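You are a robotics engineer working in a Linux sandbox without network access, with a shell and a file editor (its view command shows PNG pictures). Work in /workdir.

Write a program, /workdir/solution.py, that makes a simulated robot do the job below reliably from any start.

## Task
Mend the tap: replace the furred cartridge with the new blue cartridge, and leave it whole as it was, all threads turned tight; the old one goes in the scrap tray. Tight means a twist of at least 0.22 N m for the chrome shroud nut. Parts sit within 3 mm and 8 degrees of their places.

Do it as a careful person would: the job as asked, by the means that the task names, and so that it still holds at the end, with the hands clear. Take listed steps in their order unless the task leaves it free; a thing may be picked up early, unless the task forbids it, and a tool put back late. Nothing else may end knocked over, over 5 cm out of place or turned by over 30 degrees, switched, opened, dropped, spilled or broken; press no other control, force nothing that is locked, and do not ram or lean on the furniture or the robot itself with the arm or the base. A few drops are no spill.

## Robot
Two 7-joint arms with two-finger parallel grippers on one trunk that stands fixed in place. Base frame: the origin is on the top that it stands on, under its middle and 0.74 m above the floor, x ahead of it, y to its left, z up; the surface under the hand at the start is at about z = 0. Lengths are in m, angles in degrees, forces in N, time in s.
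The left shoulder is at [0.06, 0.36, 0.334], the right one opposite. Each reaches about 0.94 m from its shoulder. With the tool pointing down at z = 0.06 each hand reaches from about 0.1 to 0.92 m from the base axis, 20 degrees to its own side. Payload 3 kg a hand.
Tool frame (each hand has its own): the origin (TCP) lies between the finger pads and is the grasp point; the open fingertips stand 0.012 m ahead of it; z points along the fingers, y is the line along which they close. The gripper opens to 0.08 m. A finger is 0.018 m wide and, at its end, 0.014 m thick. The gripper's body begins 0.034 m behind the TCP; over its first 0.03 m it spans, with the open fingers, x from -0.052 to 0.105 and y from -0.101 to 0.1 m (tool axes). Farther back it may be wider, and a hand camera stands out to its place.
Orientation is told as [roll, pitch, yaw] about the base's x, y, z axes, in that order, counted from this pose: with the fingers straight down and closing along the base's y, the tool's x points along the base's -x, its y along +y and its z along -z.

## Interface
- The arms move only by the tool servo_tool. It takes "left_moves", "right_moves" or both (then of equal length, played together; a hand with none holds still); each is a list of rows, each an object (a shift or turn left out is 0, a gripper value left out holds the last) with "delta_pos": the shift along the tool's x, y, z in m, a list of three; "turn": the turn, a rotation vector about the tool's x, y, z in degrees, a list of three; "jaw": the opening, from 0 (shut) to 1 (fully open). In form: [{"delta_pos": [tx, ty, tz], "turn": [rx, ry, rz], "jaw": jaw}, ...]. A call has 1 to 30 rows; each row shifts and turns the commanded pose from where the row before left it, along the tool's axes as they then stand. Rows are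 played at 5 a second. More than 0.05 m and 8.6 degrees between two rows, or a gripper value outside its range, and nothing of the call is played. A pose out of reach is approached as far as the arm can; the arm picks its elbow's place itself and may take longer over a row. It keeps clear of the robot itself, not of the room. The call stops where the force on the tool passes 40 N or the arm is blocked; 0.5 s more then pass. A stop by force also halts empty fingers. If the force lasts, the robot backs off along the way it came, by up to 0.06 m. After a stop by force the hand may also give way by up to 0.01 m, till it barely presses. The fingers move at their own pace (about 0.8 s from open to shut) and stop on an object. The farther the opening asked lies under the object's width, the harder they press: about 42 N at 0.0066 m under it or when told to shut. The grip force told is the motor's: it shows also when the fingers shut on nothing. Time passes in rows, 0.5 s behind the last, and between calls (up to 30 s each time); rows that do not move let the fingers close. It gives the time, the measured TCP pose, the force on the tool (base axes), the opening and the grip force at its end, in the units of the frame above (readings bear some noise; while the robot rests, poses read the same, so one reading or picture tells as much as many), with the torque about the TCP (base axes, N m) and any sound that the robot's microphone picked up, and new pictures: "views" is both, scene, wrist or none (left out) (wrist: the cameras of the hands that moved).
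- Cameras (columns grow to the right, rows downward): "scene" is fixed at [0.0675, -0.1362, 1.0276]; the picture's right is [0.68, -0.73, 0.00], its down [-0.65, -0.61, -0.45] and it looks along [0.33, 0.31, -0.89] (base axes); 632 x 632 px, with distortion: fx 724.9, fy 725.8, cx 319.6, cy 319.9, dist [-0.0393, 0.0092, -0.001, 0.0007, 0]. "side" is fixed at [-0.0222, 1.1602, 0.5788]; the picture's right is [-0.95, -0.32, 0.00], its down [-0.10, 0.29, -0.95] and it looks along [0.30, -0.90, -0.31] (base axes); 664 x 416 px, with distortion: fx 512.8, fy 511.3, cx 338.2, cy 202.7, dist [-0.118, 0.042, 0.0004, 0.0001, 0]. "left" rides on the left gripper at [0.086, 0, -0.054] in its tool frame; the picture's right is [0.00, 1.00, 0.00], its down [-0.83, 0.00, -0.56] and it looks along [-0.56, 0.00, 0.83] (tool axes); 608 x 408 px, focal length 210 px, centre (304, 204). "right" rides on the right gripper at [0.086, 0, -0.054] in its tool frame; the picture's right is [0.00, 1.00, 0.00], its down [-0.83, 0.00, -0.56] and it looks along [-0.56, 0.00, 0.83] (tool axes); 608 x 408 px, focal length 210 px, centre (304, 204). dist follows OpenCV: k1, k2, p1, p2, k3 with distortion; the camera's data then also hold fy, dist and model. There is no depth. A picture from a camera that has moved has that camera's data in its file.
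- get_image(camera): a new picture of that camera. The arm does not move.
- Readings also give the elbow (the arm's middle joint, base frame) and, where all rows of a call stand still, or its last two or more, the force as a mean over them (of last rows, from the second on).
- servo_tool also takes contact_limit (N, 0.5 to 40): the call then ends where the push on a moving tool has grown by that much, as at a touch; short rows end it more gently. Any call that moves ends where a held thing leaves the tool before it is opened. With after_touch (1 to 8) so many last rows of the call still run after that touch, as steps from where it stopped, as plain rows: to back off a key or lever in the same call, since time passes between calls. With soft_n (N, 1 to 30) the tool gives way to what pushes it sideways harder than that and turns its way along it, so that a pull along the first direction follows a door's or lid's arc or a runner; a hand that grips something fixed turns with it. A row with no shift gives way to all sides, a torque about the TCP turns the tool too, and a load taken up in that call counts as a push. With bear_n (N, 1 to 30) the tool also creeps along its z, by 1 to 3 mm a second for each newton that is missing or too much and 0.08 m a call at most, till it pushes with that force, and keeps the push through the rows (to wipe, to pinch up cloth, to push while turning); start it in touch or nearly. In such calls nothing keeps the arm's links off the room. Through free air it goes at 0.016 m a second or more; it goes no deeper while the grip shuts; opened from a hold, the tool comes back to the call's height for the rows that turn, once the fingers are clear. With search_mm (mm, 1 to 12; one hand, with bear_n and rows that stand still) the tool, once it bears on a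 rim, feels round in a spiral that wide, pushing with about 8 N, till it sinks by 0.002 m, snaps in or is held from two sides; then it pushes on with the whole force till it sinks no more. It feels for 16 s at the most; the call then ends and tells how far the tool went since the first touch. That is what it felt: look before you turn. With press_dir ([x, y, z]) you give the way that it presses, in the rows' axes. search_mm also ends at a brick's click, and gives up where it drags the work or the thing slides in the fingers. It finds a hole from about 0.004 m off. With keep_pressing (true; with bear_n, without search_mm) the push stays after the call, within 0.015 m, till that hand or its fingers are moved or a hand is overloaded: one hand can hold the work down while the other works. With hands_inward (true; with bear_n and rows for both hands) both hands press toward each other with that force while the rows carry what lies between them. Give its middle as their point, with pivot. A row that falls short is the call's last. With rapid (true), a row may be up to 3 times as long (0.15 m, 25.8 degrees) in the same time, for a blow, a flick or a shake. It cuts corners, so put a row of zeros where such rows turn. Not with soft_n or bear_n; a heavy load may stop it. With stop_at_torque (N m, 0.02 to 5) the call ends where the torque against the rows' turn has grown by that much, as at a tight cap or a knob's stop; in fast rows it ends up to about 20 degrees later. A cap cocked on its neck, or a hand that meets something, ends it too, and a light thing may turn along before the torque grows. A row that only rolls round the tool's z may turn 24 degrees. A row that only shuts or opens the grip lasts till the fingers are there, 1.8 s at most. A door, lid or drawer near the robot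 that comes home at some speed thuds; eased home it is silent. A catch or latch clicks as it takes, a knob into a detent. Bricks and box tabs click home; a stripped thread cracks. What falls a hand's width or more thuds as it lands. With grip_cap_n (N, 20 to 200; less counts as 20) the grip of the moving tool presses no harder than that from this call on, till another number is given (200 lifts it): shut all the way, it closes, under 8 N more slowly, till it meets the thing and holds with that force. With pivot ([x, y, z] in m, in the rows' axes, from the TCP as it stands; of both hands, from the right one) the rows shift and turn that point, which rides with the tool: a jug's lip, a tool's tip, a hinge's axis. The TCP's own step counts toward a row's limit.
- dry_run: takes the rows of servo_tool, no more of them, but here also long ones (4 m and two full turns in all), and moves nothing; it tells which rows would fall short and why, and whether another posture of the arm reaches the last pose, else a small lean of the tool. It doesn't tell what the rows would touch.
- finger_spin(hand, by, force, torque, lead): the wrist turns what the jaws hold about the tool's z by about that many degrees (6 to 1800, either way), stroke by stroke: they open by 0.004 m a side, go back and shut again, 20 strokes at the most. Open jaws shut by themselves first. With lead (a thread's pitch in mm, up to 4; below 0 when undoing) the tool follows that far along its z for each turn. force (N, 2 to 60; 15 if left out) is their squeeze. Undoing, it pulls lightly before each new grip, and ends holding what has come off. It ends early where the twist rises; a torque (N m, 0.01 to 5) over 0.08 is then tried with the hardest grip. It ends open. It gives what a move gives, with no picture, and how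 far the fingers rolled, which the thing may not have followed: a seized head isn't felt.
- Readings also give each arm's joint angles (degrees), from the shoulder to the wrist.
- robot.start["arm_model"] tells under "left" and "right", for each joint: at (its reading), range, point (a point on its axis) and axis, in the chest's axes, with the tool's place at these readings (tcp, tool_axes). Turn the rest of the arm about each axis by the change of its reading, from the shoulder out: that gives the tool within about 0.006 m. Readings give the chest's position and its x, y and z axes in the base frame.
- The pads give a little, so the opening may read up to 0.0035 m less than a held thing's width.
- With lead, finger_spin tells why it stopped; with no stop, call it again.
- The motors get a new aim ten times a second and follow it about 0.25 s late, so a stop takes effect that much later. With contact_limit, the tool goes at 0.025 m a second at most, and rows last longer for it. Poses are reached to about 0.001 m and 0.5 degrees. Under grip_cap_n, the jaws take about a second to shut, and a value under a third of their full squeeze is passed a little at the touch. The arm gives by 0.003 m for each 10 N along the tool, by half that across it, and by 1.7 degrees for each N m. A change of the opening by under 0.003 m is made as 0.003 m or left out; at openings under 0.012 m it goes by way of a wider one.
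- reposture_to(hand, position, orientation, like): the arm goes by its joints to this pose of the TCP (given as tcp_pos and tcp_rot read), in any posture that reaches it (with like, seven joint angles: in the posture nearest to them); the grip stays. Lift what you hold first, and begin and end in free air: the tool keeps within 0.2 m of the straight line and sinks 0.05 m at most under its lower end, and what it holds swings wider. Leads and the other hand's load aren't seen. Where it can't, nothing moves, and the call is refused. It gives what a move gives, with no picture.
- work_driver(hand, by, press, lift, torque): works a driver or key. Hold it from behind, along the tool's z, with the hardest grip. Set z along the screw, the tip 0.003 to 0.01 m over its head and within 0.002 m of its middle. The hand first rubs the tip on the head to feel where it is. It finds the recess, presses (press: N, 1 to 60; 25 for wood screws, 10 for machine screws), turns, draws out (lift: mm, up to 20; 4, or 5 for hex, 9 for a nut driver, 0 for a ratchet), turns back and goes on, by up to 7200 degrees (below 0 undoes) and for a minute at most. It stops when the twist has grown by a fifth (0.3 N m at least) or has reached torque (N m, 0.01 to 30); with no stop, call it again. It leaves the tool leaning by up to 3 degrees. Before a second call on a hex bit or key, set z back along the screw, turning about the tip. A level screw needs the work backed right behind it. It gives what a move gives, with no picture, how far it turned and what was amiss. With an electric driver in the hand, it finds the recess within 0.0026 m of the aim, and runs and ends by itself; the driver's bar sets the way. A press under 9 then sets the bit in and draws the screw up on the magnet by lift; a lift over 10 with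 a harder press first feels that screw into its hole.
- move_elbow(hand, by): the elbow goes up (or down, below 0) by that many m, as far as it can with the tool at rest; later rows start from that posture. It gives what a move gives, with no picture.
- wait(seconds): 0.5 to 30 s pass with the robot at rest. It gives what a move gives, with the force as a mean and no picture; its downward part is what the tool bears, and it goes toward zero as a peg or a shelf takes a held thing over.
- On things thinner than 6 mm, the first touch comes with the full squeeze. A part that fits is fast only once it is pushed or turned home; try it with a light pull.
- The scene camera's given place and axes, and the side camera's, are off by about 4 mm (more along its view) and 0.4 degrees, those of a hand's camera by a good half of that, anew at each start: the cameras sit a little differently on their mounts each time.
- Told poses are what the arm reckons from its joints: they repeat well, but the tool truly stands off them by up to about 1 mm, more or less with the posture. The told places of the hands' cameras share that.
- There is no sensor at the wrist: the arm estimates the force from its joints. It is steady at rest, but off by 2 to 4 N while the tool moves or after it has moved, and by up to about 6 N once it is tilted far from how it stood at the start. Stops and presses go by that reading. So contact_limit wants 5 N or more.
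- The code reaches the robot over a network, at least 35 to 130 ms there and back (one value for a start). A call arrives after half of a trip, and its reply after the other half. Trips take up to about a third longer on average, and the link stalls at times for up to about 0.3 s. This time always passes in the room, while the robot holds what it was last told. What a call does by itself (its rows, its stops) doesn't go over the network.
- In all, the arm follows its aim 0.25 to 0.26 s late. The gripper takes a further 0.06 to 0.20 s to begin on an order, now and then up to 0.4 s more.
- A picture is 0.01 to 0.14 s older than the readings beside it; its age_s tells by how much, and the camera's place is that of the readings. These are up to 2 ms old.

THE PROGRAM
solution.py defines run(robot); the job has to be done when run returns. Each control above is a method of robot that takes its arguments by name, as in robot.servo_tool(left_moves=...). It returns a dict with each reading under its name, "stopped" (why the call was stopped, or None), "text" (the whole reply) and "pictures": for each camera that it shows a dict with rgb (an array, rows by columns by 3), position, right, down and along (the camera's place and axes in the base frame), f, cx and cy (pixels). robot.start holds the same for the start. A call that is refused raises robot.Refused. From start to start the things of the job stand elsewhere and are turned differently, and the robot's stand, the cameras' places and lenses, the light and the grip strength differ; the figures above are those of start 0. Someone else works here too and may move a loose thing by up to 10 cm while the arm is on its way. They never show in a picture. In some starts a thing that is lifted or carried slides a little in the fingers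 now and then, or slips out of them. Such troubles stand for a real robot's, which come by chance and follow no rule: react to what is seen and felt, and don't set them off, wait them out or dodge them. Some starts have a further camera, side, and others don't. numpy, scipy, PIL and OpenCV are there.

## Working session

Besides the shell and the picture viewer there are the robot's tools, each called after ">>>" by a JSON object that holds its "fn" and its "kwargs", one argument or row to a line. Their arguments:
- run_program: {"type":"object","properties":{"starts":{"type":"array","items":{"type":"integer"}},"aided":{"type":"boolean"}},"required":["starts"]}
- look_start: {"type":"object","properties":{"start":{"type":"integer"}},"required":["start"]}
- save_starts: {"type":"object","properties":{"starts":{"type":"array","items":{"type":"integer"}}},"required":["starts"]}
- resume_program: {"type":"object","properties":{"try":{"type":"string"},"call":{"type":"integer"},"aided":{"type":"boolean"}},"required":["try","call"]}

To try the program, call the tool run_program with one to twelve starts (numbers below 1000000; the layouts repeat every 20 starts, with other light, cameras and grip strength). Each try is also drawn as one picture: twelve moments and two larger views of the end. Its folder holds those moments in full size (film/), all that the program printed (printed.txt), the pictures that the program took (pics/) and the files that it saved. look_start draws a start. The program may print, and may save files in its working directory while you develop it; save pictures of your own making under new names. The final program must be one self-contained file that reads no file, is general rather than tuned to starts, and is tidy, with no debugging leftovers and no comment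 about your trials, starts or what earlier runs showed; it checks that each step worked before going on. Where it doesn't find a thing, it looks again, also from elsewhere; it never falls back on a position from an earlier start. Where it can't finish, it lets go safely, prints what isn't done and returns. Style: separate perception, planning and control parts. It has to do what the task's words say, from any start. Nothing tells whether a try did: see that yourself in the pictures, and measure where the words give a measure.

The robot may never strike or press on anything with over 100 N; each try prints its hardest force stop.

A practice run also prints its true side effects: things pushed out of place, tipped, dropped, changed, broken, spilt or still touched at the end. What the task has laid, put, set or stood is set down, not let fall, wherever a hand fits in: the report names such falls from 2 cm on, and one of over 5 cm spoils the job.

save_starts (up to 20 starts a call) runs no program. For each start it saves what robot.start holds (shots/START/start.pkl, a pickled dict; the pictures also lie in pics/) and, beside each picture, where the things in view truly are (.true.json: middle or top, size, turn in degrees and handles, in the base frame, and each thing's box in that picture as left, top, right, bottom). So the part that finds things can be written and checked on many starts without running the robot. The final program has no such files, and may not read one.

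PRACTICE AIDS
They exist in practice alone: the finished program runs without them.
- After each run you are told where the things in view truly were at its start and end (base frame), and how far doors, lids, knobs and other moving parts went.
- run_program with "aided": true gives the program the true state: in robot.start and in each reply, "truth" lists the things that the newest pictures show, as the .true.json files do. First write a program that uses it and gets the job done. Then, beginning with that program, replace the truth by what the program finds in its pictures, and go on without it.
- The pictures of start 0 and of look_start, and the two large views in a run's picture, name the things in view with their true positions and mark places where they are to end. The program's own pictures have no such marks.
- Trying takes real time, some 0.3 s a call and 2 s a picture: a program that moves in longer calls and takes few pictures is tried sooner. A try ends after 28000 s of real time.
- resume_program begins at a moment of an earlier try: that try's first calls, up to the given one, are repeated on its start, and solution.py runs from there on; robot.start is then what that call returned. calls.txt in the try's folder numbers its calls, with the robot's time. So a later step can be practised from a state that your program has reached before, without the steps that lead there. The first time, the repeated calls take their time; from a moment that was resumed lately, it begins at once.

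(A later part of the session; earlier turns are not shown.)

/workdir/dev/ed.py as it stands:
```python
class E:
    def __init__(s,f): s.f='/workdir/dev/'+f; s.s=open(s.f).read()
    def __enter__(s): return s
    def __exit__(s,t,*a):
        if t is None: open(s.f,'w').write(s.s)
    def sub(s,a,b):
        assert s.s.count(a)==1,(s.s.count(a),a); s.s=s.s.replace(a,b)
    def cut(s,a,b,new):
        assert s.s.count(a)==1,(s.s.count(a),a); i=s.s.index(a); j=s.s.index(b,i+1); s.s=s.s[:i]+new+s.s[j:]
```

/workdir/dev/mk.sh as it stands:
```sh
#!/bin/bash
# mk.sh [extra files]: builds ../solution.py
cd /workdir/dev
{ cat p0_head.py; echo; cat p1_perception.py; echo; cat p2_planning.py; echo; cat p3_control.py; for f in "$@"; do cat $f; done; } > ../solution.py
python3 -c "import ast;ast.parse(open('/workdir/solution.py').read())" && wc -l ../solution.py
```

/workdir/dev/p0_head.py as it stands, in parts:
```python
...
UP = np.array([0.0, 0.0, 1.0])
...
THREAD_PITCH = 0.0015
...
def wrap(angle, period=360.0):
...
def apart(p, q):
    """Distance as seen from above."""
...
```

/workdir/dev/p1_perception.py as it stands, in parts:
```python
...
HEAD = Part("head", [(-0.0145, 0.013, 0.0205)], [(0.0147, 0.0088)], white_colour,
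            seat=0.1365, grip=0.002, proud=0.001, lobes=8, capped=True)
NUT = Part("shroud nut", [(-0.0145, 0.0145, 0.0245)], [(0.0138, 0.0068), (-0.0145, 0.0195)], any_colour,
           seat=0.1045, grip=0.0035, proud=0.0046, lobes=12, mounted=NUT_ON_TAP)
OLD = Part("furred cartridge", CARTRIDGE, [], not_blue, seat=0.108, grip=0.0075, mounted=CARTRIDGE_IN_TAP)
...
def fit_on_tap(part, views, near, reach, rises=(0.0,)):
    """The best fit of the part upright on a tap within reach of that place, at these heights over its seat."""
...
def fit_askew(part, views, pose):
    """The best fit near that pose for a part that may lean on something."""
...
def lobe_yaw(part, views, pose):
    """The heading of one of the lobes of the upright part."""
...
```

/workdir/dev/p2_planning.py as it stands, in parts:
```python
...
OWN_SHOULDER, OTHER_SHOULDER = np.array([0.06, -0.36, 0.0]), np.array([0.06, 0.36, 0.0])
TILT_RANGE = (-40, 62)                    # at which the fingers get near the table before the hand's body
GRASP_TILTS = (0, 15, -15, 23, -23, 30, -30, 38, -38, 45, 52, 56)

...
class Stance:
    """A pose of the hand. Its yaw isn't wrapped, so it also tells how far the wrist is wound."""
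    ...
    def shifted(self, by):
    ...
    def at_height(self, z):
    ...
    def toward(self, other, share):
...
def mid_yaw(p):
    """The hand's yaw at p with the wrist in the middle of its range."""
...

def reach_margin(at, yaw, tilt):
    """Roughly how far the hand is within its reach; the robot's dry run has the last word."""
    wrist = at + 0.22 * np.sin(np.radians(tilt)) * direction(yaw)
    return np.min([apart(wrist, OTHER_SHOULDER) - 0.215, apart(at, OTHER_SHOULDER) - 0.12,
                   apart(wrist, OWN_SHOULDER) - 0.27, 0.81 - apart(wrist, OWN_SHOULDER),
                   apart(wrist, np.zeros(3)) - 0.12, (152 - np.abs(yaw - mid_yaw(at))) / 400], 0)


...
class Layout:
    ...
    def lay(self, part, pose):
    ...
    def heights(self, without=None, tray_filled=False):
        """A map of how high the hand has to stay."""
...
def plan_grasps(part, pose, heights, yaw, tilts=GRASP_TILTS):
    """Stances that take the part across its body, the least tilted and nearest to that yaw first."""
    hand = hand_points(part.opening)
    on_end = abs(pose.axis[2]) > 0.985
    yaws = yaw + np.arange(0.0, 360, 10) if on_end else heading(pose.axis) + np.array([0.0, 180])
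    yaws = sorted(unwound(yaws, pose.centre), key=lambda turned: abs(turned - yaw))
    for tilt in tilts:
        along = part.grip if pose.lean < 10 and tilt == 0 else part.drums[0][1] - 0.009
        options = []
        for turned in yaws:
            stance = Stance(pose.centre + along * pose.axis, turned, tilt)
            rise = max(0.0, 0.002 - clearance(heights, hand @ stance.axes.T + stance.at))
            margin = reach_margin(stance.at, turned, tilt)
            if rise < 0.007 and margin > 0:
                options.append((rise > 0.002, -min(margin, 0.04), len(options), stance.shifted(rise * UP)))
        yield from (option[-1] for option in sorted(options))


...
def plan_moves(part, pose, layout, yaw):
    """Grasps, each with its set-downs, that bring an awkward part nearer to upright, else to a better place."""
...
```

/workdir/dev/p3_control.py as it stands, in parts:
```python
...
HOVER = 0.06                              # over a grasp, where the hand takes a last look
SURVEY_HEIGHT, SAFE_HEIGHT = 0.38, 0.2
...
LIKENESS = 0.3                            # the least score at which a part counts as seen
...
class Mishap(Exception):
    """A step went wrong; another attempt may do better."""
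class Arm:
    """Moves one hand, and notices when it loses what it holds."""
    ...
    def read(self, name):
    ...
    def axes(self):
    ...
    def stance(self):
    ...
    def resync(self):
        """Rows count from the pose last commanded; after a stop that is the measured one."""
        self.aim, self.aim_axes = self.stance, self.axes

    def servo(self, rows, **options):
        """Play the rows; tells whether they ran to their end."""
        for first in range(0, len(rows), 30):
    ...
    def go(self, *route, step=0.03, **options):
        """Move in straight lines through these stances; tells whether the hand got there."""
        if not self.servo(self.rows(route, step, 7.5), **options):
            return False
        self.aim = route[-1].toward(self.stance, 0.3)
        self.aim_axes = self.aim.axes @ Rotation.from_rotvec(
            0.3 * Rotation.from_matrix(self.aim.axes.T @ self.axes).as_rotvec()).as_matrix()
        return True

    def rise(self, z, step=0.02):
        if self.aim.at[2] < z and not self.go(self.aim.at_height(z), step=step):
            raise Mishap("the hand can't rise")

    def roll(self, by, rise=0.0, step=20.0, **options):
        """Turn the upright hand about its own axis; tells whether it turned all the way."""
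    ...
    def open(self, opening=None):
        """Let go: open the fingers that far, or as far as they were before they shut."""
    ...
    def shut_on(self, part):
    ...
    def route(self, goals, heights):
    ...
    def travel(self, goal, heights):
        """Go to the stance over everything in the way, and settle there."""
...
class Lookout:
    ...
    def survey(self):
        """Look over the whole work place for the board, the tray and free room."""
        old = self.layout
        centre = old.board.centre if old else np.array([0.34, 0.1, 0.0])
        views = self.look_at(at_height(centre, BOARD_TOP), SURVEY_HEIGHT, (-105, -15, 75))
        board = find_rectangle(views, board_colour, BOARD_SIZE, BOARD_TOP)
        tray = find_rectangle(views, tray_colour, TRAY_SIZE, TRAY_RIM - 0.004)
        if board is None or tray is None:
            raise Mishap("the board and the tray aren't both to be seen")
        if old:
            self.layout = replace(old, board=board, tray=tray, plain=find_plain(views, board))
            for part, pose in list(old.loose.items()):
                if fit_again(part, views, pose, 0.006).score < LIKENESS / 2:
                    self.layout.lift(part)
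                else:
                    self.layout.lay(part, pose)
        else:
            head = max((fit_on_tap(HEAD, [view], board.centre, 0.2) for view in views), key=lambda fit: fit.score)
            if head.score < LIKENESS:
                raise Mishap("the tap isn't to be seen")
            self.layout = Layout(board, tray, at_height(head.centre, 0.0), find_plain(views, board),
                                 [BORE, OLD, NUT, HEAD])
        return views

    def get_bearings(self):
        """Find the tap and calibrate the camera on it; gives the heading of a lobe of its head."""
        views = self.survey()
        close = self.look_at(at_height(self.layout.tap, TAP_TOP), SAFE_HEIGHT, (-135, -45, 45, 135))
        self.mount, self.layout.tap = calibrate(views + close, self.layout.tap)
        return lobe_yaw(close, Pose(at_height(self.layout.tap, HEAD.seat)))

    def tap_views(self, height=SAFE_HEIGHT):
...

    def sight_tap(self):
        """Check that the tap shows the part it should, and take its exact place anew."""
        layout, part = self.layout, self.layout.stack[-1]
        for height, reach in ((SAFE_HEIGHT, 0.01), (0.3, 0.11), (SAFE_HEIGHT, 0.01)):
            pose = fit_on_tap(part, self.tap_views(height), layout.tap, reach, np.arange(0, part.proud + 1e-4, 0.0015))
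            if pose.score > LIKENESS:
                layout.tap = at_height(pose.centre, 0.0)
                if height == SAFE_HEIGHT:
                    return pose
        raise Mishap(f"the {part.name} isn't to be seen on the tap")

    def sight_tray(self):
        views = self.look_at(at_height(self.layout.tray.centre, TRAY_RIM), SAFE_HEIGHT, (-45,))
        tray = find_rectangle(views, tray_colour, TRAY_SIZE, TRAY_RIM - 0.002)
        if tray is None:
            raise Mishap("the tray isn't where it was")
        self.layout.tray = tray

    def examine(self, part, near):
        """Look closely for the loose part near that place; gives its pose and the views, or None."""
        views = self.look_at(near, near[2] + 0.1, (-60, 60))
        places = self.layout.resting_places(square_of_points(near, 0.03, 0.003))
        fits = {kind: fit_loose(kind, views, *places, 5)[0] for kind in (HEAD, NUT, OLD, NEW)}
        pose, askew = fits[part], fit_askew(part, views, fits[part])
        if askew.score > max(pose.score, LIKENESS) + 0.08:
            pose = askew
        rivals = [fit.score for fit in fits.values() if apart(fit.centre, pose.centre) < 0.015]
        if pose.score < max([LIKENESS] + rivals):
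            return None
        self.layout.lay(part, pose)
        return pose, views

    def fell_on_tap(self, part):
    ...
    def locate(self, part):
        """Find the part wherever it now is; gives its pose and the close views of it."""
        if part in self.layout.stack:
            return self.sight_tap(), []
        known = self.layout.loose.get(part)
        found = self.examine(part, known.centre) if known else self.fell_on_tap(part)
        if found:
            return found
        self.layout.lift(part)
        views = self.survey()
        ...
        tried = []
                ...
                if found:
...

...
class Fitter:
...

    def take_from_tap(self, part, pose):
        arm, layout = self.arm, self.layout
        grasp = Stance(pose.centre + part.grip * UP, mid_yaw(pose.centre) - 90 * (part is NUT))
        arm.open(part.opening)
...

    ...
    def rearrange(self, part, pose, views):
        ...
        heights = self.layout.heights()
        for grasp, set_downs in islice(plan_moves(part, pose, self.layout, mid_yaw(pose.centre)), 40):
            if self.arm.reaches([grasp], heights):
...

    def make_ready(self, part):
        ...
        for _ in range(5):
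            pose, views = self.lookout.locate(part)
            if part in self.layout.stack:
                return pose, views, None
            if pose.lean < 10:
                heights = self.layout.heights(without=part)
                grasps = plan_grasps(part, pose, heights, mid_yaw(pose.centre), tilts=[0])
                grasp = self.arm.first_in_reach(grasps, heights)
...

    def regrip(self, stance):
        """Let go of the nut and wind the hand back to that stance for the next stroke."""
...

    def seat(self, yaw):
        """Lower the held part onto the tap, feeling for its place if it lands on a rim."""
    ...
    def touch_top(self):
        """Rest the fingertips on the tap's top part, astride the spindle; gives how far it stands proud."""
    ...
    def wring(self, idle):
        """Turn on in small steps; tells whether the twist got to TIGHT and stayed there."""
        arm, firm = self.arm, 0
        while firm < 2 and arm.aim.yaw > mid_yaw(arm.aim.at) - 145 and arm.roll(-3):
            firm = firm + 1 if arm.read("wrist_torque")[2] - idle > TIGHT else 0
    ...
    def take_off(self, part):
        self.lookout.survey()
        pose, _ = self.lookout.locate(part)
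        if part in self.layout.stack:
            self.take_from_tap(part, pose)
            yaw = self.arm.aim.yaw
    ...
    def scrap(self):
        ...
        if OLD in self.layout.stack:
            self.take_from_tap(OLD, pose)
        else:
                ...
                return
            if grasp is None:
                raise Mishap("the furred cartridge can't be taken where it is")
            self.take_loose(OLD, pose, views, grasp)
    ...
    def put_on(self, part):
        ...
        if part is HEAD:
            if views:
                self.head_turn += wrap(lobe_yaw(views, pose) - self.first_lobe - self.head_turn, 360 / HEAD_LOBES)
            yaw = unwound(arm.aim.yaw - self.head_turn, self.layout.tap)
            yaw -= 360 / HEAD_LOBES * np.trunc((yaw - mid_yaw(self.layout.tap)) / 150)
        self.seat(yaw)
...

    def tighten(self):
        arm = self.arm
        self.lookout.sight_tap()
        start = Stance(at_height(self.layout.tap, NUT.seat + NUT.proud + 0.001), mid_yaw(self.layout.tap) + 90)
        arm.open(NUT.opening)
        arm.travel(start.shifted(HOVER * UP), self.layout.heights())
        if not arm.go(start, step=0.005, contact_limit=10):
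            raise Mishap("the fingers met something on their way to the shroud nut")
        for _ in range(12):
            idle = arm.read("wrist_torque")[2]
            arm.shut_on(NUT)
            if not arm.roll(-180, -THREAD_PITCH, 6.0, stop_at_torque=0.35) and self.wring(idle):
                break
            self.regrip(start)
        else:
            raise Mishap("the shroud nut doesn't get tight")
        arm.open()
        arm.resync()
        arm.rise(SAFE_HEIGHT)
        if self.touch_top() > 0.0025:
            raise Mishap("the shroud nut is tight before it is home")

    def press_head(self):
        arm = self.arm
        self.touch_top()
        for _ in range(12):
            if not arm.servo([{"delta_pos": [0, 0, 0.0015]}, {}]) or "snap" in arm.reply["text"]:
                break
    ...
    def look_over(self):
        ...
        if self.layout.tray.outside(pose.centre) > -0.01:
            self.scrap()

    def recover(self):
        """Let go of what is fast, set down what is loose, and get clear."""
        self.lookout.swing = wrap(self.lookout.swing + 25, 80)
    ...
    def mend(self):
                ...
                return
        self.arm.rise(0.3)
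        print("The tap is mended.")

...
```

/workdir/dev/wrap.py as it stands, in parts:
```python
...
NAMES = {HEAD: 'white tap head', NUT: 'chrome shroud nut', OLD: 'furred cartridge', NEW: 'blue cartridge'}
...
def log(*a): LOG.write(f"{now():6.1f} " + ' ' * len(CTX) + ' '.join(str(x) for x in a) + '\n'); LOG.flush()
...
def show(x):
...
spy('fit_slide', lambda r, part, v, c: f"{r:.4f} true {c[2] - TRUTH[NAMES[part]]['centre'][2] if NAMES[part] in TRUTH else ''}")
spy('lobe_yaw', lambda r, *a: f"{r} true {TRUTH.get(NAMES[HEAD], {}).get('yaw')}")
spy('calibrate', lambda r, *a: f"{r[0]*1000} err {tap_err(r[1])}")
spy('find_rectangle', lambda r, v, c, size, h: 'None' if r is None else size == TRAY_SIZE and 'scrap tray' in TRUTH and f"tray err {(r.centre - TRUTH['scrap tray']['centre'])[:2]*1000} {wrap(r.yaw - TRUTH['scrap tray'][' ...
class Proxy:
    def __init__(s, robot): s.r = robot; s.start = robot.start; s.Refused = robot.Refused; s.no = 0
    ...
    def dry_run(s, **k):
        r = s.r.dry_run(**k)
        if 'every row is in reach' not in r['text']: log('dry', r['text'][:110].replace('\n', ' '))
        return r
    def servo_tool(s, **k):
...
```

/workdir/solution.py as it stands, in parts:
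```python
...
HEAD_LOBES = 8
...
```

```bash
cd /workdir/dev; python3 - <<'EOF'
from ed import E
with E('p2_planning.py') as e:
    e.sub("0.81 - apart(wrist, OWN_SHOULDER),\n                   apart(wrist, np.zeros(3)) - 0.12, (152","stretch - apart(wrist, OWN_SHOULDER),\n                   apart(wrist, np.zeros(3)) - 0.12, (152")
    e.sub("    return np.min([apart(wrist, OTHER","    stretch = 0.81 - 0.6 * np.maximum(0, at[..., 2] - 0.06) ** 2\n    return np.min([apart(wrist, OTHER")
    e.sub("    yaws = yaw + np.arange(0.0, 360, 10) if on_end","    yaws = yaw + np.arange(0.0, 360, NUT_LOBE if part is NUT else 10) if on_end")
    e.sub("GRASP_TILTS = ","NUT_LOBE = 360 / NUT.lobes\nGRASP_TILTS = ")
    e.sub("def reach_margin(",'''def grip_yaw(part, pose, views, turn=0.0):
    """The hand's yaw about that far from the middle of its range; the nut's lobes face the pads, or they wedge in them."""
    yaw = mid_yaw(pose.centre) + turn
    return yaw + wrap(lobe_yaw(NUT, views, pose) - yaw, NUT_LOBE) if part is NUT else yaw


def reach_margin(''')
with E('p3_control.py') as e:
    e.sub('''        self.aim, self.aim_axes = self.stance, self.axes

''','''        self.aim, self.aim_axes = self.stance, self.axes
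        self.doubt = 1.0            # how much of the next error counts as an error of the aim

''')
    e.sub('''        self.aim = route[-1].toward(self.stance, 0.3)
        self.aim_axes = self.aim.axes @ Rotation.from_rotvec(
            0.3 * Rotation.from_matrix(self.aim.axes.T @ self.axes).as_rotvec()).as_matrix()
''','''        self.aim = route[-1].toward(self.stance, self.doubt)
        self.aim_axes = self.aim.axes @ Rotation.from_rotvec(
            self.doubt * Rotation.from_matrix(self.aim.axes.T @ self.axes).as_rotvec()).as_matrix()
        self.doubt = 0.3
''')
    e.sub("not self.go(self.aim.at_height(z), step=step):","not self.go(self.aim.at_height(z), step=step) and self.reply[\"stopped\"]:")
    e.sub("return lobe_yaw(close, Pose","return lobe_yaw(HEAD, close, Pose")
    e.cut("    def sight_tap(self):","    def sight_tray",'''    def sight_tap(self):
        """Check that the tap shows the part it should, and take its place anew; gives that part's pose and the views."""
        layout, part = self.layout, self.layout.stack[-1]
        for height, reach in ((SAFE_HEIGHT, 0.01), (0.3, 0.11), (SAFE_HEIGHT, 0.01)):
            views = self.tap_views(height)
            pose = fit_on_tap(part, views, layout.tap, reach, np.arange(0, part.proud + 1e-4, 0.0015))
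            if pose.score > LIKENESS:
                layout.tap = at_height(pose.centre, 0.0)
                if height == SAFE_HEIGHT:
                    return pose, views
        raise Mishap(f"the {part.name} isn't to be seen on the tap")

''')
    e.sub("return self.sight_tap(), []","return self.sight_tap()")
    e.cut("        pose, askew = fits[part]","        self.layout.lay(part, pose)\n        return pose, views",'''        pose, askew = fits[part], fit_askew(part, views, fits[part])
        if askew.axis @ pose.axis < np.cos(np.radians(10)) and askew.score > max(pose.score, LIKENESS) + 0.08:
            pose = askew
        known = self.layout.loose.get(part)
        expected = known and apart(known.centre, pose.centre) < 0.004 and known.axis @ pose.axis > 0.9
        rivals = [fit.score for fit in fits.values() if apart(fit.centre, pose.centre) < 0.015]
        if pose.score < max([0.7 * LIKENESS if expected else LIKENESS] + rivals):
            return None
''')
    e.sub('''    def take_from_tap(self, part, pose):
        arm, layout = self.arm, self.layout
        grasp = Stance(pose.centre + part.grip * UP, mid_yaw(pose.centre) - 90 * (part is NUT))''','''    def take_from_tap(self, part, pose, views):
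        arm, layout = self.arm, self.layout
        grasp = Stance(pose.centre + part.grip * UP, grip_yaw(part, pose, views, -90 if part is NUT else 0))''')
    e.sub("plan_moves(part, pose, self.layout, mid_yaw(pose.centre))","plan_moves(part, pose, self.layout, grip_yaw(part, pose, views))")
    e.sub("plan_grasps(part, pose, heights, mid_yaw(pose.centre), tilts=[0])","plan_grasps(part, pose, heights, grip_yaw(part, pose, views), tilts=[0])")
    e.cut("    def regrip(self, stance):","    def seat(self, yaw):",'''    def regrip(self, gripped, z, turn):
        """Let go of the nut, which was gripped in that stance, and wind the hand back for the next stroke.

        Half a turn swings an off-centre hand across the nut's axis, so the axis lies midway.
        """
        arm = self.arm
        axis = at_height((gripped.at + arm.stance.at) / 2, z)
        yaw = mid_yaw(axis) + turn
        yaw += wrap(arm.stance.yaw - yaw, NUT_LOBE)
        arm.open()
        arm.roll(yaw - arm.aim.yaw)
        arm.resync()
        arm.go(Stance(axis, yaw))

    def unscrew(self):
        """Turn the gripped nut back, half a turn a stroke, until it follows a light pull."""
        arm, z = self.arm, self.arm.aim.at[2]
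        for _ in range(12):
            gripped = arm.stance
            if not arm.roll(180, THREAD_PITCH / 2):
                raise Mishap("the shroud nut doesn't turn")
            before, z = arm.height, z + THREAD_PITCH / 2
            if arm.go(arm.aim.shifted(0.003 * UP)) and arm.height > before + 0.002:
                return
            self.regrip(gripped, z, -90)
            arm.shut_on(NUT)
        raise Mishap("the shroud nut doesn't come free")

''')
    e.sub("arm.roll(-3):","arm.roll(-2):")
    e.sub('''        pose, _ = self.lookout.locate(part)
        if part in self.layout.stack:
            self.take_from_tap(part, pose)''','''        pose, views = self.lookout.locate(part)
        if part in self.layout.stack:
            self.take_from_tap(part, pose, views)''')
    e.sub("self.take_from_tap(OLD, pose)","self.take_from_tap(OLD, pose, views)")
    e.sub('''        if grasp is None:
            self.take_from_tap(part, pose)''','''        if grasp is None:
            self.take_from_tap(part, pose, views)''')
    e.sub('''            if views:
                self.head_turn += wrap(lobe_yaw(views, pose) - self.first_lobe - self.head_turn, 360 / HEAD_LOBES)
''','''            self.head_turn += wrap(lobe_yaw(HEAD, views, pose) - self.first_lobe - self.head_turn, 360 / HEAD.lobes)
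''')
    e.sub("yaw -= 360 / HEAD_LOBES *","yaw -= 360 / HEAD.lobes *")
    e.cut("    def tighten(self):","    def press_head",'''    def tighten(self):
        """Screw the nut down, half a turn a stroke, until two strokes running end tight."""
        arm = self.arm
        pose, views = self.lookout.sight_tap()
        start = Stance(at_height(pose.centre, NUT.seat + NUT.proud + 0.001), grip_yaw(NUT, pose, views, 90))
        arm.open(NUT.opening)
        arm.travel(start.shifted(HOVER * UP), self.layout.heights())
        if not arm.go(start, step=0.005, contact_limit=10):
            raise Mishap("the fingers met something on their way to the shroud nut")
        was_tight = False
        for _ in range(13):
            idle = arm.read("wrist_torque")[2]
            arm.shut_on(NUT)
            gripped = arm.stance
            tight = not arm.roll(-180, -THREAD_PITCH, 6.0, stop_at_torque=0.35) and self.wring(idle)
            if tight and was_tight and gripped.yaw - arm.stance.yaw < 40:
                break
            was_tight = tight
            self.regrip(gripped, start.at[2], 90)
        else:
            raise Mishap("the shroud nut doesn't get tight")
        arm.open()
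        arm.rise(SAFE_HEIGHT)
        if self.touch_top() > 0.0025:
            raise Mishap("the shroud nut is tight before it is home")

''')
    e.sub('''            self.scrap()

''','''            self.scrap()
        self.arm.rise(SAFE_HEIGHT)

''')
    e.sub("        self.arm.rise(0.3)\n","")
with E('wrap.py') as e:
    e.sub("""f"{r} true {TRUTH.get(NAMES[HEAD], {}).get('yaw')}")""","""f"{a[0].name} err {wrap(r - TRUTH.get(NAMES[a[0]], {}).get('yaw', 0) - 180 / a[0].lobes, 360 / a[0].lobes)}")""")
    e.sub("log('dry', r['text'][:110].replace('\\n', ' '))","log('dry', GOALS[0], r['text'][28:130].replace('\\n', ' '))")
    e.sub("class Proxy:","""GOALS = ['']
_reaches = Arm.reaches
def reaches(self, goals, heights): GOALS[0] = ''.join(show(g) for g in [self.aim] + goals); return _reaches(self, goals, heights)
Arm.reaches = reaches
class Proxy:""")
EOF
./mk.sh wrap.py
```

```text
1408 ../solution.py
```

>>> {"fn": "run_program", "kwargs": {
  "starts": [10,18,7],
  "aided": true
}}

```text
start 10: the program ran to its end; ended at 695 s after 372 calls; force stops 0; side effects: none; picture: runs/026_start10/film.png
truly, at the start (base frame, m): blue cartridge middle [0.222, 0.321, 0.042], turned -162.0 degrees; chrome shroud nut middle [0.335, 0.17, 0.104], turned -90.0 degrees; white tap head middle [0.335, 0.17, 0.137], turned -90.0 degrees; scrap top [0.365, 0.375, 0.016], turned -90.0 degrees; scrap tray middle [0.365, 0.375, 0.023], turned -90.0 degrees; pillar tap leaflet middle [0.554, 0.272, 0.133], turned -91.0 degrees; pillar tap body middle [0.307, 0.17, 0.057], turned -90.0 degrees; tap parts board middle [0.305, 0.265, 0.006], turned -90.0 degrees; yellow t-shirt middle [0.387, -0.095, 0.022], its own corners (two of the hem, then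 the upper outer ends) [[0.337, -0.118, 0.003], [0.391, -0.089, 0.002], [0.419, -0.157, 0.001], [0.343, 0.02, 0.002]], the middle of its top edge [0.432, -0.06, 0.002], 22% lying open
truly, at the end (base frame, m): blue cartridge middle [0.336, 0.17, 0.108], turned 97.0 degrees; chrome shroud nut middle [0.336, 0.17, 0.104], turned -44.0 degrees; white tap head middle [0.336, 0.17, 0.137], turned -90.0 degrees; furred cartridge middle [0.355, 0.375, 0.046], turned -85.0 degrees; scrap top [0.365, 0.375, 0.016], turned -90.0 degrees; scrap tray middle [0.365, 0.375, 0.023], turned -90.0 degrees; tap parts board middle [0.305, 0.265, 0.006], turned -90.0 degrees; pillar tap leaflet middle [0.554, 0.272, 0.133], turned -91.0 degrees; pillar tap body middle [0.308, 0.17, 0.057], turned -90.0 degrees
695 The tap is mended.

start 18: the program ran to its end; ended at 719 s after 369 calls; force stops 0; side effects: none; picture: runs/026_start18/film.png
truly, at the start (base frame, m): blue cartridge middle [0.186, 0.09, 0.014], turned -87.0 degrees; chrome shroud nut middle [0.385, -0.03, 0.104], turned -90.0 degrees; white tap head middle [0.385, -0.03, 0.137], turned -90.0 degrees; scrap top [0.393, 0.141, 0.016], turned -138.0 degrees; pillar tap leaflet middle [0.613, 0.099, 0.133], turned -92.0 degrees; scrap tray middle [0.393, 0.141, 0.023], turned -138.0 degrees; pillar tap body middle [0.357, -0.03, 0.057], turned -90.0 degrees; yellow t-shirt middle [0.437, -0.295, 0.022], its own corners (two of the hem, then the upper outer ends) [[0.386, -0.318, 0.003], [0.441, -0.289, 0.002], [0.469, -0.357, 0.001], [0.393, -0.18, 0.002]], the middle of its top edge [0.482, -0.26, 0.002], 22% lying open
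truly, at the end (base frame, m): chrome shroud nut middle [0.386, -0.03, 0.104], turned 30.0 degrees; white tap head middle [0.386, -0.03, 0.137], turned -89.0 degrees; furred cartridge middle [0.393, 0.143, 0.046], turned -79.0 degrees; scrap top [0.393, 0.141, 0.016], turned -138.0 degrees; scrap tray middle [0.393, 0.141, 0.023], turned -138.0 degrees; tap parts board middle [0.355, 0.065, 0.006], turned -90.0 degrees; pillar tap body middle [0.358, -0.03, 0.057], turned -90.0 degrees; pillar tap leaflet middle [0.613, 0.099, 0.133], turned -92.0 degrees
719 The tap is mended.

start 7: the program ran to its end; ended at 634 s after 329 calls; force stops 0; side effects: none; picture: runs/026_start7/film.png
truly, at the start (base frame, m): blue cartridge middle [0.227, 0.162, 0.042], turned 89.0 degrees; chrome shroud nut middle [0.385, -0.03, 0.104], turned -90.0 degrees; white tap head middle [0.385, -0.03, 0.137], turned -90.0 degrees; scrap top [0.415, 0.175, 0.016], turned -90.0 degrees; pillar tap leaflet middle [0.6, 0.11, 0.133], turned -89.0 degrees; pillar tap body middle [0.357, -0.03, 0.057], turned -90.0 degrees; scrap tray middle [0.415, 0.175, 0.023], turned -90.0 degrees; yellow t-shirt middle [0.437, -0.295, 0.022], its own corners (two of the hem, then the upper outer ends) [[0.386, -0.318, 0.003], [0.441, -0.289, 0.002], [0.469, -0.357, 0.001], [0.393, -0.18, 0.002]], the middle of its top edge [0.482, -0.26, 0.002], 22% lying open
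truly, at the end (base frame, m): blue cartridge middle [0.385, -0.029, 0.108], turned 62.0 degrees; chrome shroud nut middle [0.386, -0.029, 0.104], turned 29.0 degrees; white tap head middle [0.386, -0.029, 0.137], turned -90.0 degrees; furred cartridge middle [0.407, 0.176, 0.046], turned -79.0 degrees; scrap top [0.415, 0.175, 0.016], turned -90.0 degrees; scrap tray middle [0.415, 0.175, 0.023], turned -90.0 degrees; pillar tap leaflet middle [0.6, 0.11, 0.133], turned -89.0 degrees; tap parts board middle [0.355, 0.065, 0.006], turned -90.0 degrees; pillar tap body middle [0.358, -0.029, 0.057], turned -90.0 degrees
truly, parts that move: radiator bleed knob turns from 0 (shut) to 180 (open) degrees: -0 at the start, -0 to -0 on the way, -0 at the end
634 The tap is mended.
```

```bash
cd /workdir/dev; python3 sumlog.py 026; grep -h " dry " ../runs/026*/log.txt | sed 's/  */ /g' | cut -c1-230 | head; grep "roll(180,\|roll(-180,\|shut_on(shr\|roll(-2)" ../runs/026_start7/log.txt | sed 's/  */ /g' | cut -c1-120
```

```text
== 026_start10 694.9 pictures 63 cpu 35
    35.5 calibrate get_bearings [-0.7 2.4 2. -0.9 2.8 -1.9] err [ 0.8 -0.1] 
    69.8 rearrange(blue cartridge,.,.)
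    400.9 rearrange(shroud nut,.,.)
    400.9 lobe_yaw rearrange shroud nut err 0.0 
    573.0 wring(-0.1400) -> True <[335.3 169.7 110. ] y185 t0> w 48.3 F [ 0.5 0.7 -0.9] Tz 0.61
    581.0 wring(-0.0600) -> True <[335.3 169.7 110.2] y181 t0> w 48.3 F [0. 0.1 2.4] Tz 0.69
    694.9 >> The tap is mended.
   min scores {'': 0.44, 'examine': 0.45, 'confirm': 0.38, 'survey': 0.18, 'sight_tap': 0.37} worst [(1.5, 'confirm', 'shro', '438.0'), (1.5, 'sight_tap', 'shro', '603.4')]
   touch ['0.0001', '0.0045', '0.0001', '0.0003', '0.0006'] dry 7 strokes 7 8 pop/snap 1 1
== 026_start18 719.0 pictures 63 cpu 38
    38.2 calibrate get_bearings [-1.4 1.3 -1.7 0.6 -3.4 2.8] err [ 0.8 -0.1] 
    72.0 rearrange(blue cartridge,.,.)
    104.5 rearrange(blue cartridge,.,.)
    396.5 note [384.5 -30.8 122.5] ['the right tool went since the first touch: [-0.0013, -0.0003, -0.0001]']
    470.4 note [385.3 -31.7 111.7] ['the right tool went since the first touch: [-0.001, -0.0011, -0.0067]', 'stopped in row 10 (right hand): it sank and bears again, or is 
    590.3 wring(-0.0800) -> True <[385.9 -30.7 109.3] y168 t-0> w 48.3 F [-0.1 1.2 0.1] Tz 0.59
    597.3 wring(0.1600) -> True <[386. -30.8 110.4] y165 t-0> w 48.3 F [1.6 0.2 1.7] Tz 0.84
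    654.3 note [385.5 -30.5 140.9] ['the right tool went since the first touch: [-0.0005, -0.0005, 0.0002]', 'stopped in row 10 (right hand): it sank and bears again, or is 
    719.0 >> The tap is mended.
   min scores {'': 0.45, 'examine': 0.46, 'confirm': 0.38, 'survey': 0.43, 'sight_tap': 0.44} worst [(2.1, 'confirm', 'blue', '96.0'), (3.8, 'confirm', 'blue', '114.1')]
   touch ['-0.0003', '0.0043', '-0.0005', '0.0011', '-0.0000'] dry 0 strokes 7 8 pop/snap 1 1
== 026_start7 633.6 pictures 55 cpu 32
    35.6 calibrate get_bearings [ 0.6 0.8 -0.6 2.9 -0.4 1.3] err [0.8 0.6] 
    379.4 note [384.8 -30.5 112.5] ['the right tool went since the first touch: [0.0, 0.0, 0.0]', 'stopped in row 10 (right hand): it sank and bears again, or is held from t
    508.0 wring(-0.1300) -> True <[385.4 -29. 110.2] y169 t0> w 48.3 F [ 2.9 -0.8 2.2] Tz 0.66
    515.9 wring(-0.0400) -> True <[385.5 -29.1 110.1] y164 t-0> w 48.3 F [ 3.7 -1. 1.7] Tz 0.89
    571.0 note [384.1 -29.1 141. ] ['the right tool went since the first touch: [-0.0012, -0.0011, -0.0134]', 'stopped in row 10 (right hand): it sank and bears again, or is
    633.6 >> The tap is mended.
   min scores {'': 0.42, 'examine': 0.47, 'survey': 0.39, 'sight_tap': 0.44, 'confirm': 0.44} worst [(0.9, 'sight_tap', 'shro', '140.8'), (1.1, 'sight_tap', 'shro', '538.1')]
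   touch ['0.0000', '0.0043', '0.0000', '0.0010', '0.0004'] dry 0 strokes 7 8 pop/snap 1 1
 69.8 dry <[281.7 320.8 142. ] y62 t-0><[222. 320.8 39. ] y-18 t15> row 4 (row 4: the arm would meet the robot's body; short by 0.042 m and 0.0 degrees; no clear posture
 69.8 dry <[281.7 320.8 142. ] y62 t-0><[222. 320.8 39. ] y-8 t15> row 4 (row 4: the arm would meet the robot's body; short by 0.042 m and 0.0 degrees; no clear posture
 69.8 dry <[281.7 320.8 142. ] y62 t-0><[222. 320.8 39. ] y2 t15> row 4 (row 4: the arm would meet the robot's body; short by 0.042 m and 0.0 degrees; no clear posture
 69.8 dry <[281.7 320.8 142. ] y62 t-0><[222. 320.8 39. ] y-28 t15> row 4 (row 4: the arm would meet the robot's body; short by 0.042 m and 0.0 degrees; no clear posture
 69.8 dry <[281.7 320.8 142. ] y62 t-0><[222. 320.8 39. ] y12 t15> row 3 (row 3: the arm would meet the robot's body; short by 0.042 m and 0.0 degrees; no clear posture
 69.8 dry <[281.7 320.8 142. ] y62 t-0><[222. 320.8 39. ] y22 t15> row 3 (row 3: the arm would meet the robot's body; short by 0.042 m and 0.0 degrees; no clear posture
 681.6 dry <[403.5 284.7 380.1] y189 t0><[335. 374.5 146. ] y173 t0> row 2, 3 (row 2: the arm would meet the other arm; short by 0.031 m and 2.0 degrees; another posture 
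 149.2 shut_on(shroud nut) -> . <[384.3 -30.3 109.6] y15 t-0> w 48.0 F [ 1.8 -1.4 1.8] Tz 0.07
 151.6 roll(180,0.0008) -> True <[385.2 -29.8 109.9] y195 t-0> w 48.0 F [ 4.4 -1.2 1.5] Tz -0.07
 159.8 shut_on(shroud nut) -> . <[384.7 -29.8 109.8] y15 t-0> w 48.0 F [ 0.4 -0.4 0. ] Tz 0.04
 162.2 roll(180,0.0008) -> True <[384.7 -29.8 110.6] y195 t-0> w 48.0 F [1. 5.5 0.2] Tz -0.02
 170.8 shut_on(shroud nut) -> . <[385. -30. 111.1] y16 t0> w 48.0 F [ 1.9 -0.6 2.7] Tz -0.06
 173.2 roll(180,0.0008) -> True <[384.3 -29.9 111.8] y196 t-0> w 48.0 F [-3.4 -3.5 1. ] Tz -0.12
 181.3 shut_on(shroud nut) -> . <[384.1 -29.9 112.4] y-14 t-0> w 48.0 F [ 0.7 -0.1 1. ] Tz 0.05
 183.7 roll(180,0.0008) -> True <[385.4 -30.1 113. ] y166 t-0> w 48.0 F [ 5.3 -0.9 0.3] Tz -0.07
 191.4 shut_on(shroud nut) -> . <[384.1 -29.9 112.1] y-13 t-0> w 48.0 F [1.1 0.5 1.4] Tz -0.05
 193.8 roll(180,0.0008) -> True <[385.1 -30. 112.9] y167 t0> w 48.0 F [ 1.9 -3.4 -1.4] Tz 0.01
 201.4 shut_on(shroud nut) -> . <[384.7 -30. 113.4] y-13 t0> w 48.0 F [0.9 0.9 0.6] Tz -0.07
 203.9 roll(180,0.0008) -> True <[384.7 -30. 114. ] y167 t-0> w 48.0 F [-0.4 -0.2 1.7] Tz -0.04
 211.4 shut_on(shroud nut) -> . <[384.3 -29.9 114.5] y-12 t0> w 48.0 F [ 1.1 -2.9 -0.2] Tz 0.04
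 213.8 roll(180,0.0008) -> True <[384.6 -30.1 114.8] y168 t-0> w 48.0 F [ 1.9 -0.5 0.3] Tz -0.08
 366.2 shut_on(shroud nut) -> . <[187.7 75.5 18. ] y167 t0> w 48.3 F [ 1.8 -1.2 1.2] Tz 0.0
 419.9 shut_on(shroud nut) -> . <[385.7 -30. 112. ] y179 t-0> w 48.3 F [ 2.9 -3. 1.6] Tz -0.03
 426.5 roll(-180,-0.0015,6.0000) -> True <[384.2 -29.6 111.1] y-1 t-0> w 48.3 F [-2. -6.2 8.5] Tz -0.02
 433.4 shut_on(shroud nut) -> . <[385.6 -29.8 111.2] y179 t-0> w 48.3 F [4.8 2.1 3.7] Tz -0.17
 442.8 roll(-180,-0.0015,6.0000) -> True <[384.6 -29.7 110.2] y-1 t-0> w 48.3 F [-2.3 -1.4 10.3] Tz -0.06
 449.7 shut_on(shroud nut) -> . <[385.1 -29.7 109.7] y178 t-0> w 48.3 F [ 0.8 -6.2 0.6] Tz -0.09
 456.7 roll(-180,-0.0015,6.0000) -> True <[385.1 -29.4 109. ] y-1 t-0> w 48.3 F [ 2.1 -4.2 7.2] Tz -0.01
 463.9 shut_on(shroud nut) -> . <[385.7 -29.4 110.2] y178 t-0> w 48.3 F [ 1.6 -0.4 0.5] Tz -0.06
 470.5 roll(-180,-0.0015,6.0000) -> True <[384.6 -29.4 109.3] y-2 t-0> w 48.3 F [-2.4 -4.2 7.2] Tz 0.02
 477.2 shut_on(shroud nut) -> . <[385.3 -29.2 110.3] y178 t-0> w 48.3 F [ 0.4 -1.5 1. ] Tz -0.09
 485.4 roll(-180,-0.0015,6.0000) -> True <[385.2 -29.3 109.5] y-2 t-0> w 48.3 F [-2.4 -2.2 7.1] Tz -0.2
 491.9 shut_on(shroud nut) -> . <[385.5 -29. 109.9] y177 t-0> w 48.3 F [2.4 0.2 0.1] Tz -0.11
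 498.6 roll(-180,-0.0015,6.0000) -> True <[385.4 -29.3 109.3] y-3 t-0> w 48.3 F [-2.4 -1.1 7.1] Tz 0.1
 505.3 shut_on(shroud nut) -> . <[385.4 -29. 110.2] y177 t0> w 48.3 F [ 0.2 -1. 1.9] Tz -0.04
 506.4 roll(-180,-0.0015,6.0000) -> False <[385.5 -29. 110.2] y171 t0> w 48.3 F [ 0.4 -0.5 2.7] Tz -0.48
 507.2 roll(-2) -> True <[385.4 -29. 110.2] y170 t0> w 48.3 F [ 2.1 -1.6 2.3] Tz 0.44
 508.0 roll(-2) -> True <[385.4 -29. 110.2] y169 t0> w 48.3 F [ 2.9 -0.8 2.2] Tz 0.66
 512.5 shut_on(shroud nut) -> . <[385.5 -29.1 110.1] y169 t-0> w 48.3 F [ 1.1 -2.2 3.7] Tz -0.05
 513.4 roll(-180,-0.0015,6.0000) -> False <[385.5 -29.1 110.1] y168 t-0> w 48.3 F [ 1.1 -1.8 2.6] Tz -0.4
 514.2 roll(-2) -> True <[385.5 -29.1 110.1] y168 t-0> w 48.3 F [ 3.4 -2. 1.4] Tz 0.32
 515.1 roll(-2) -> True <[385.5 -29.1 110.1] y166 t-0> w 48.3 F [ 1.4 -1.5 3.8] Tz 0.79
 515.9 roll(-2) -> True <[385.5 -29.1 110.1] y164 t-0> w 48.3 F [ 3.7 -1. 1.7] Tz 0.89
```

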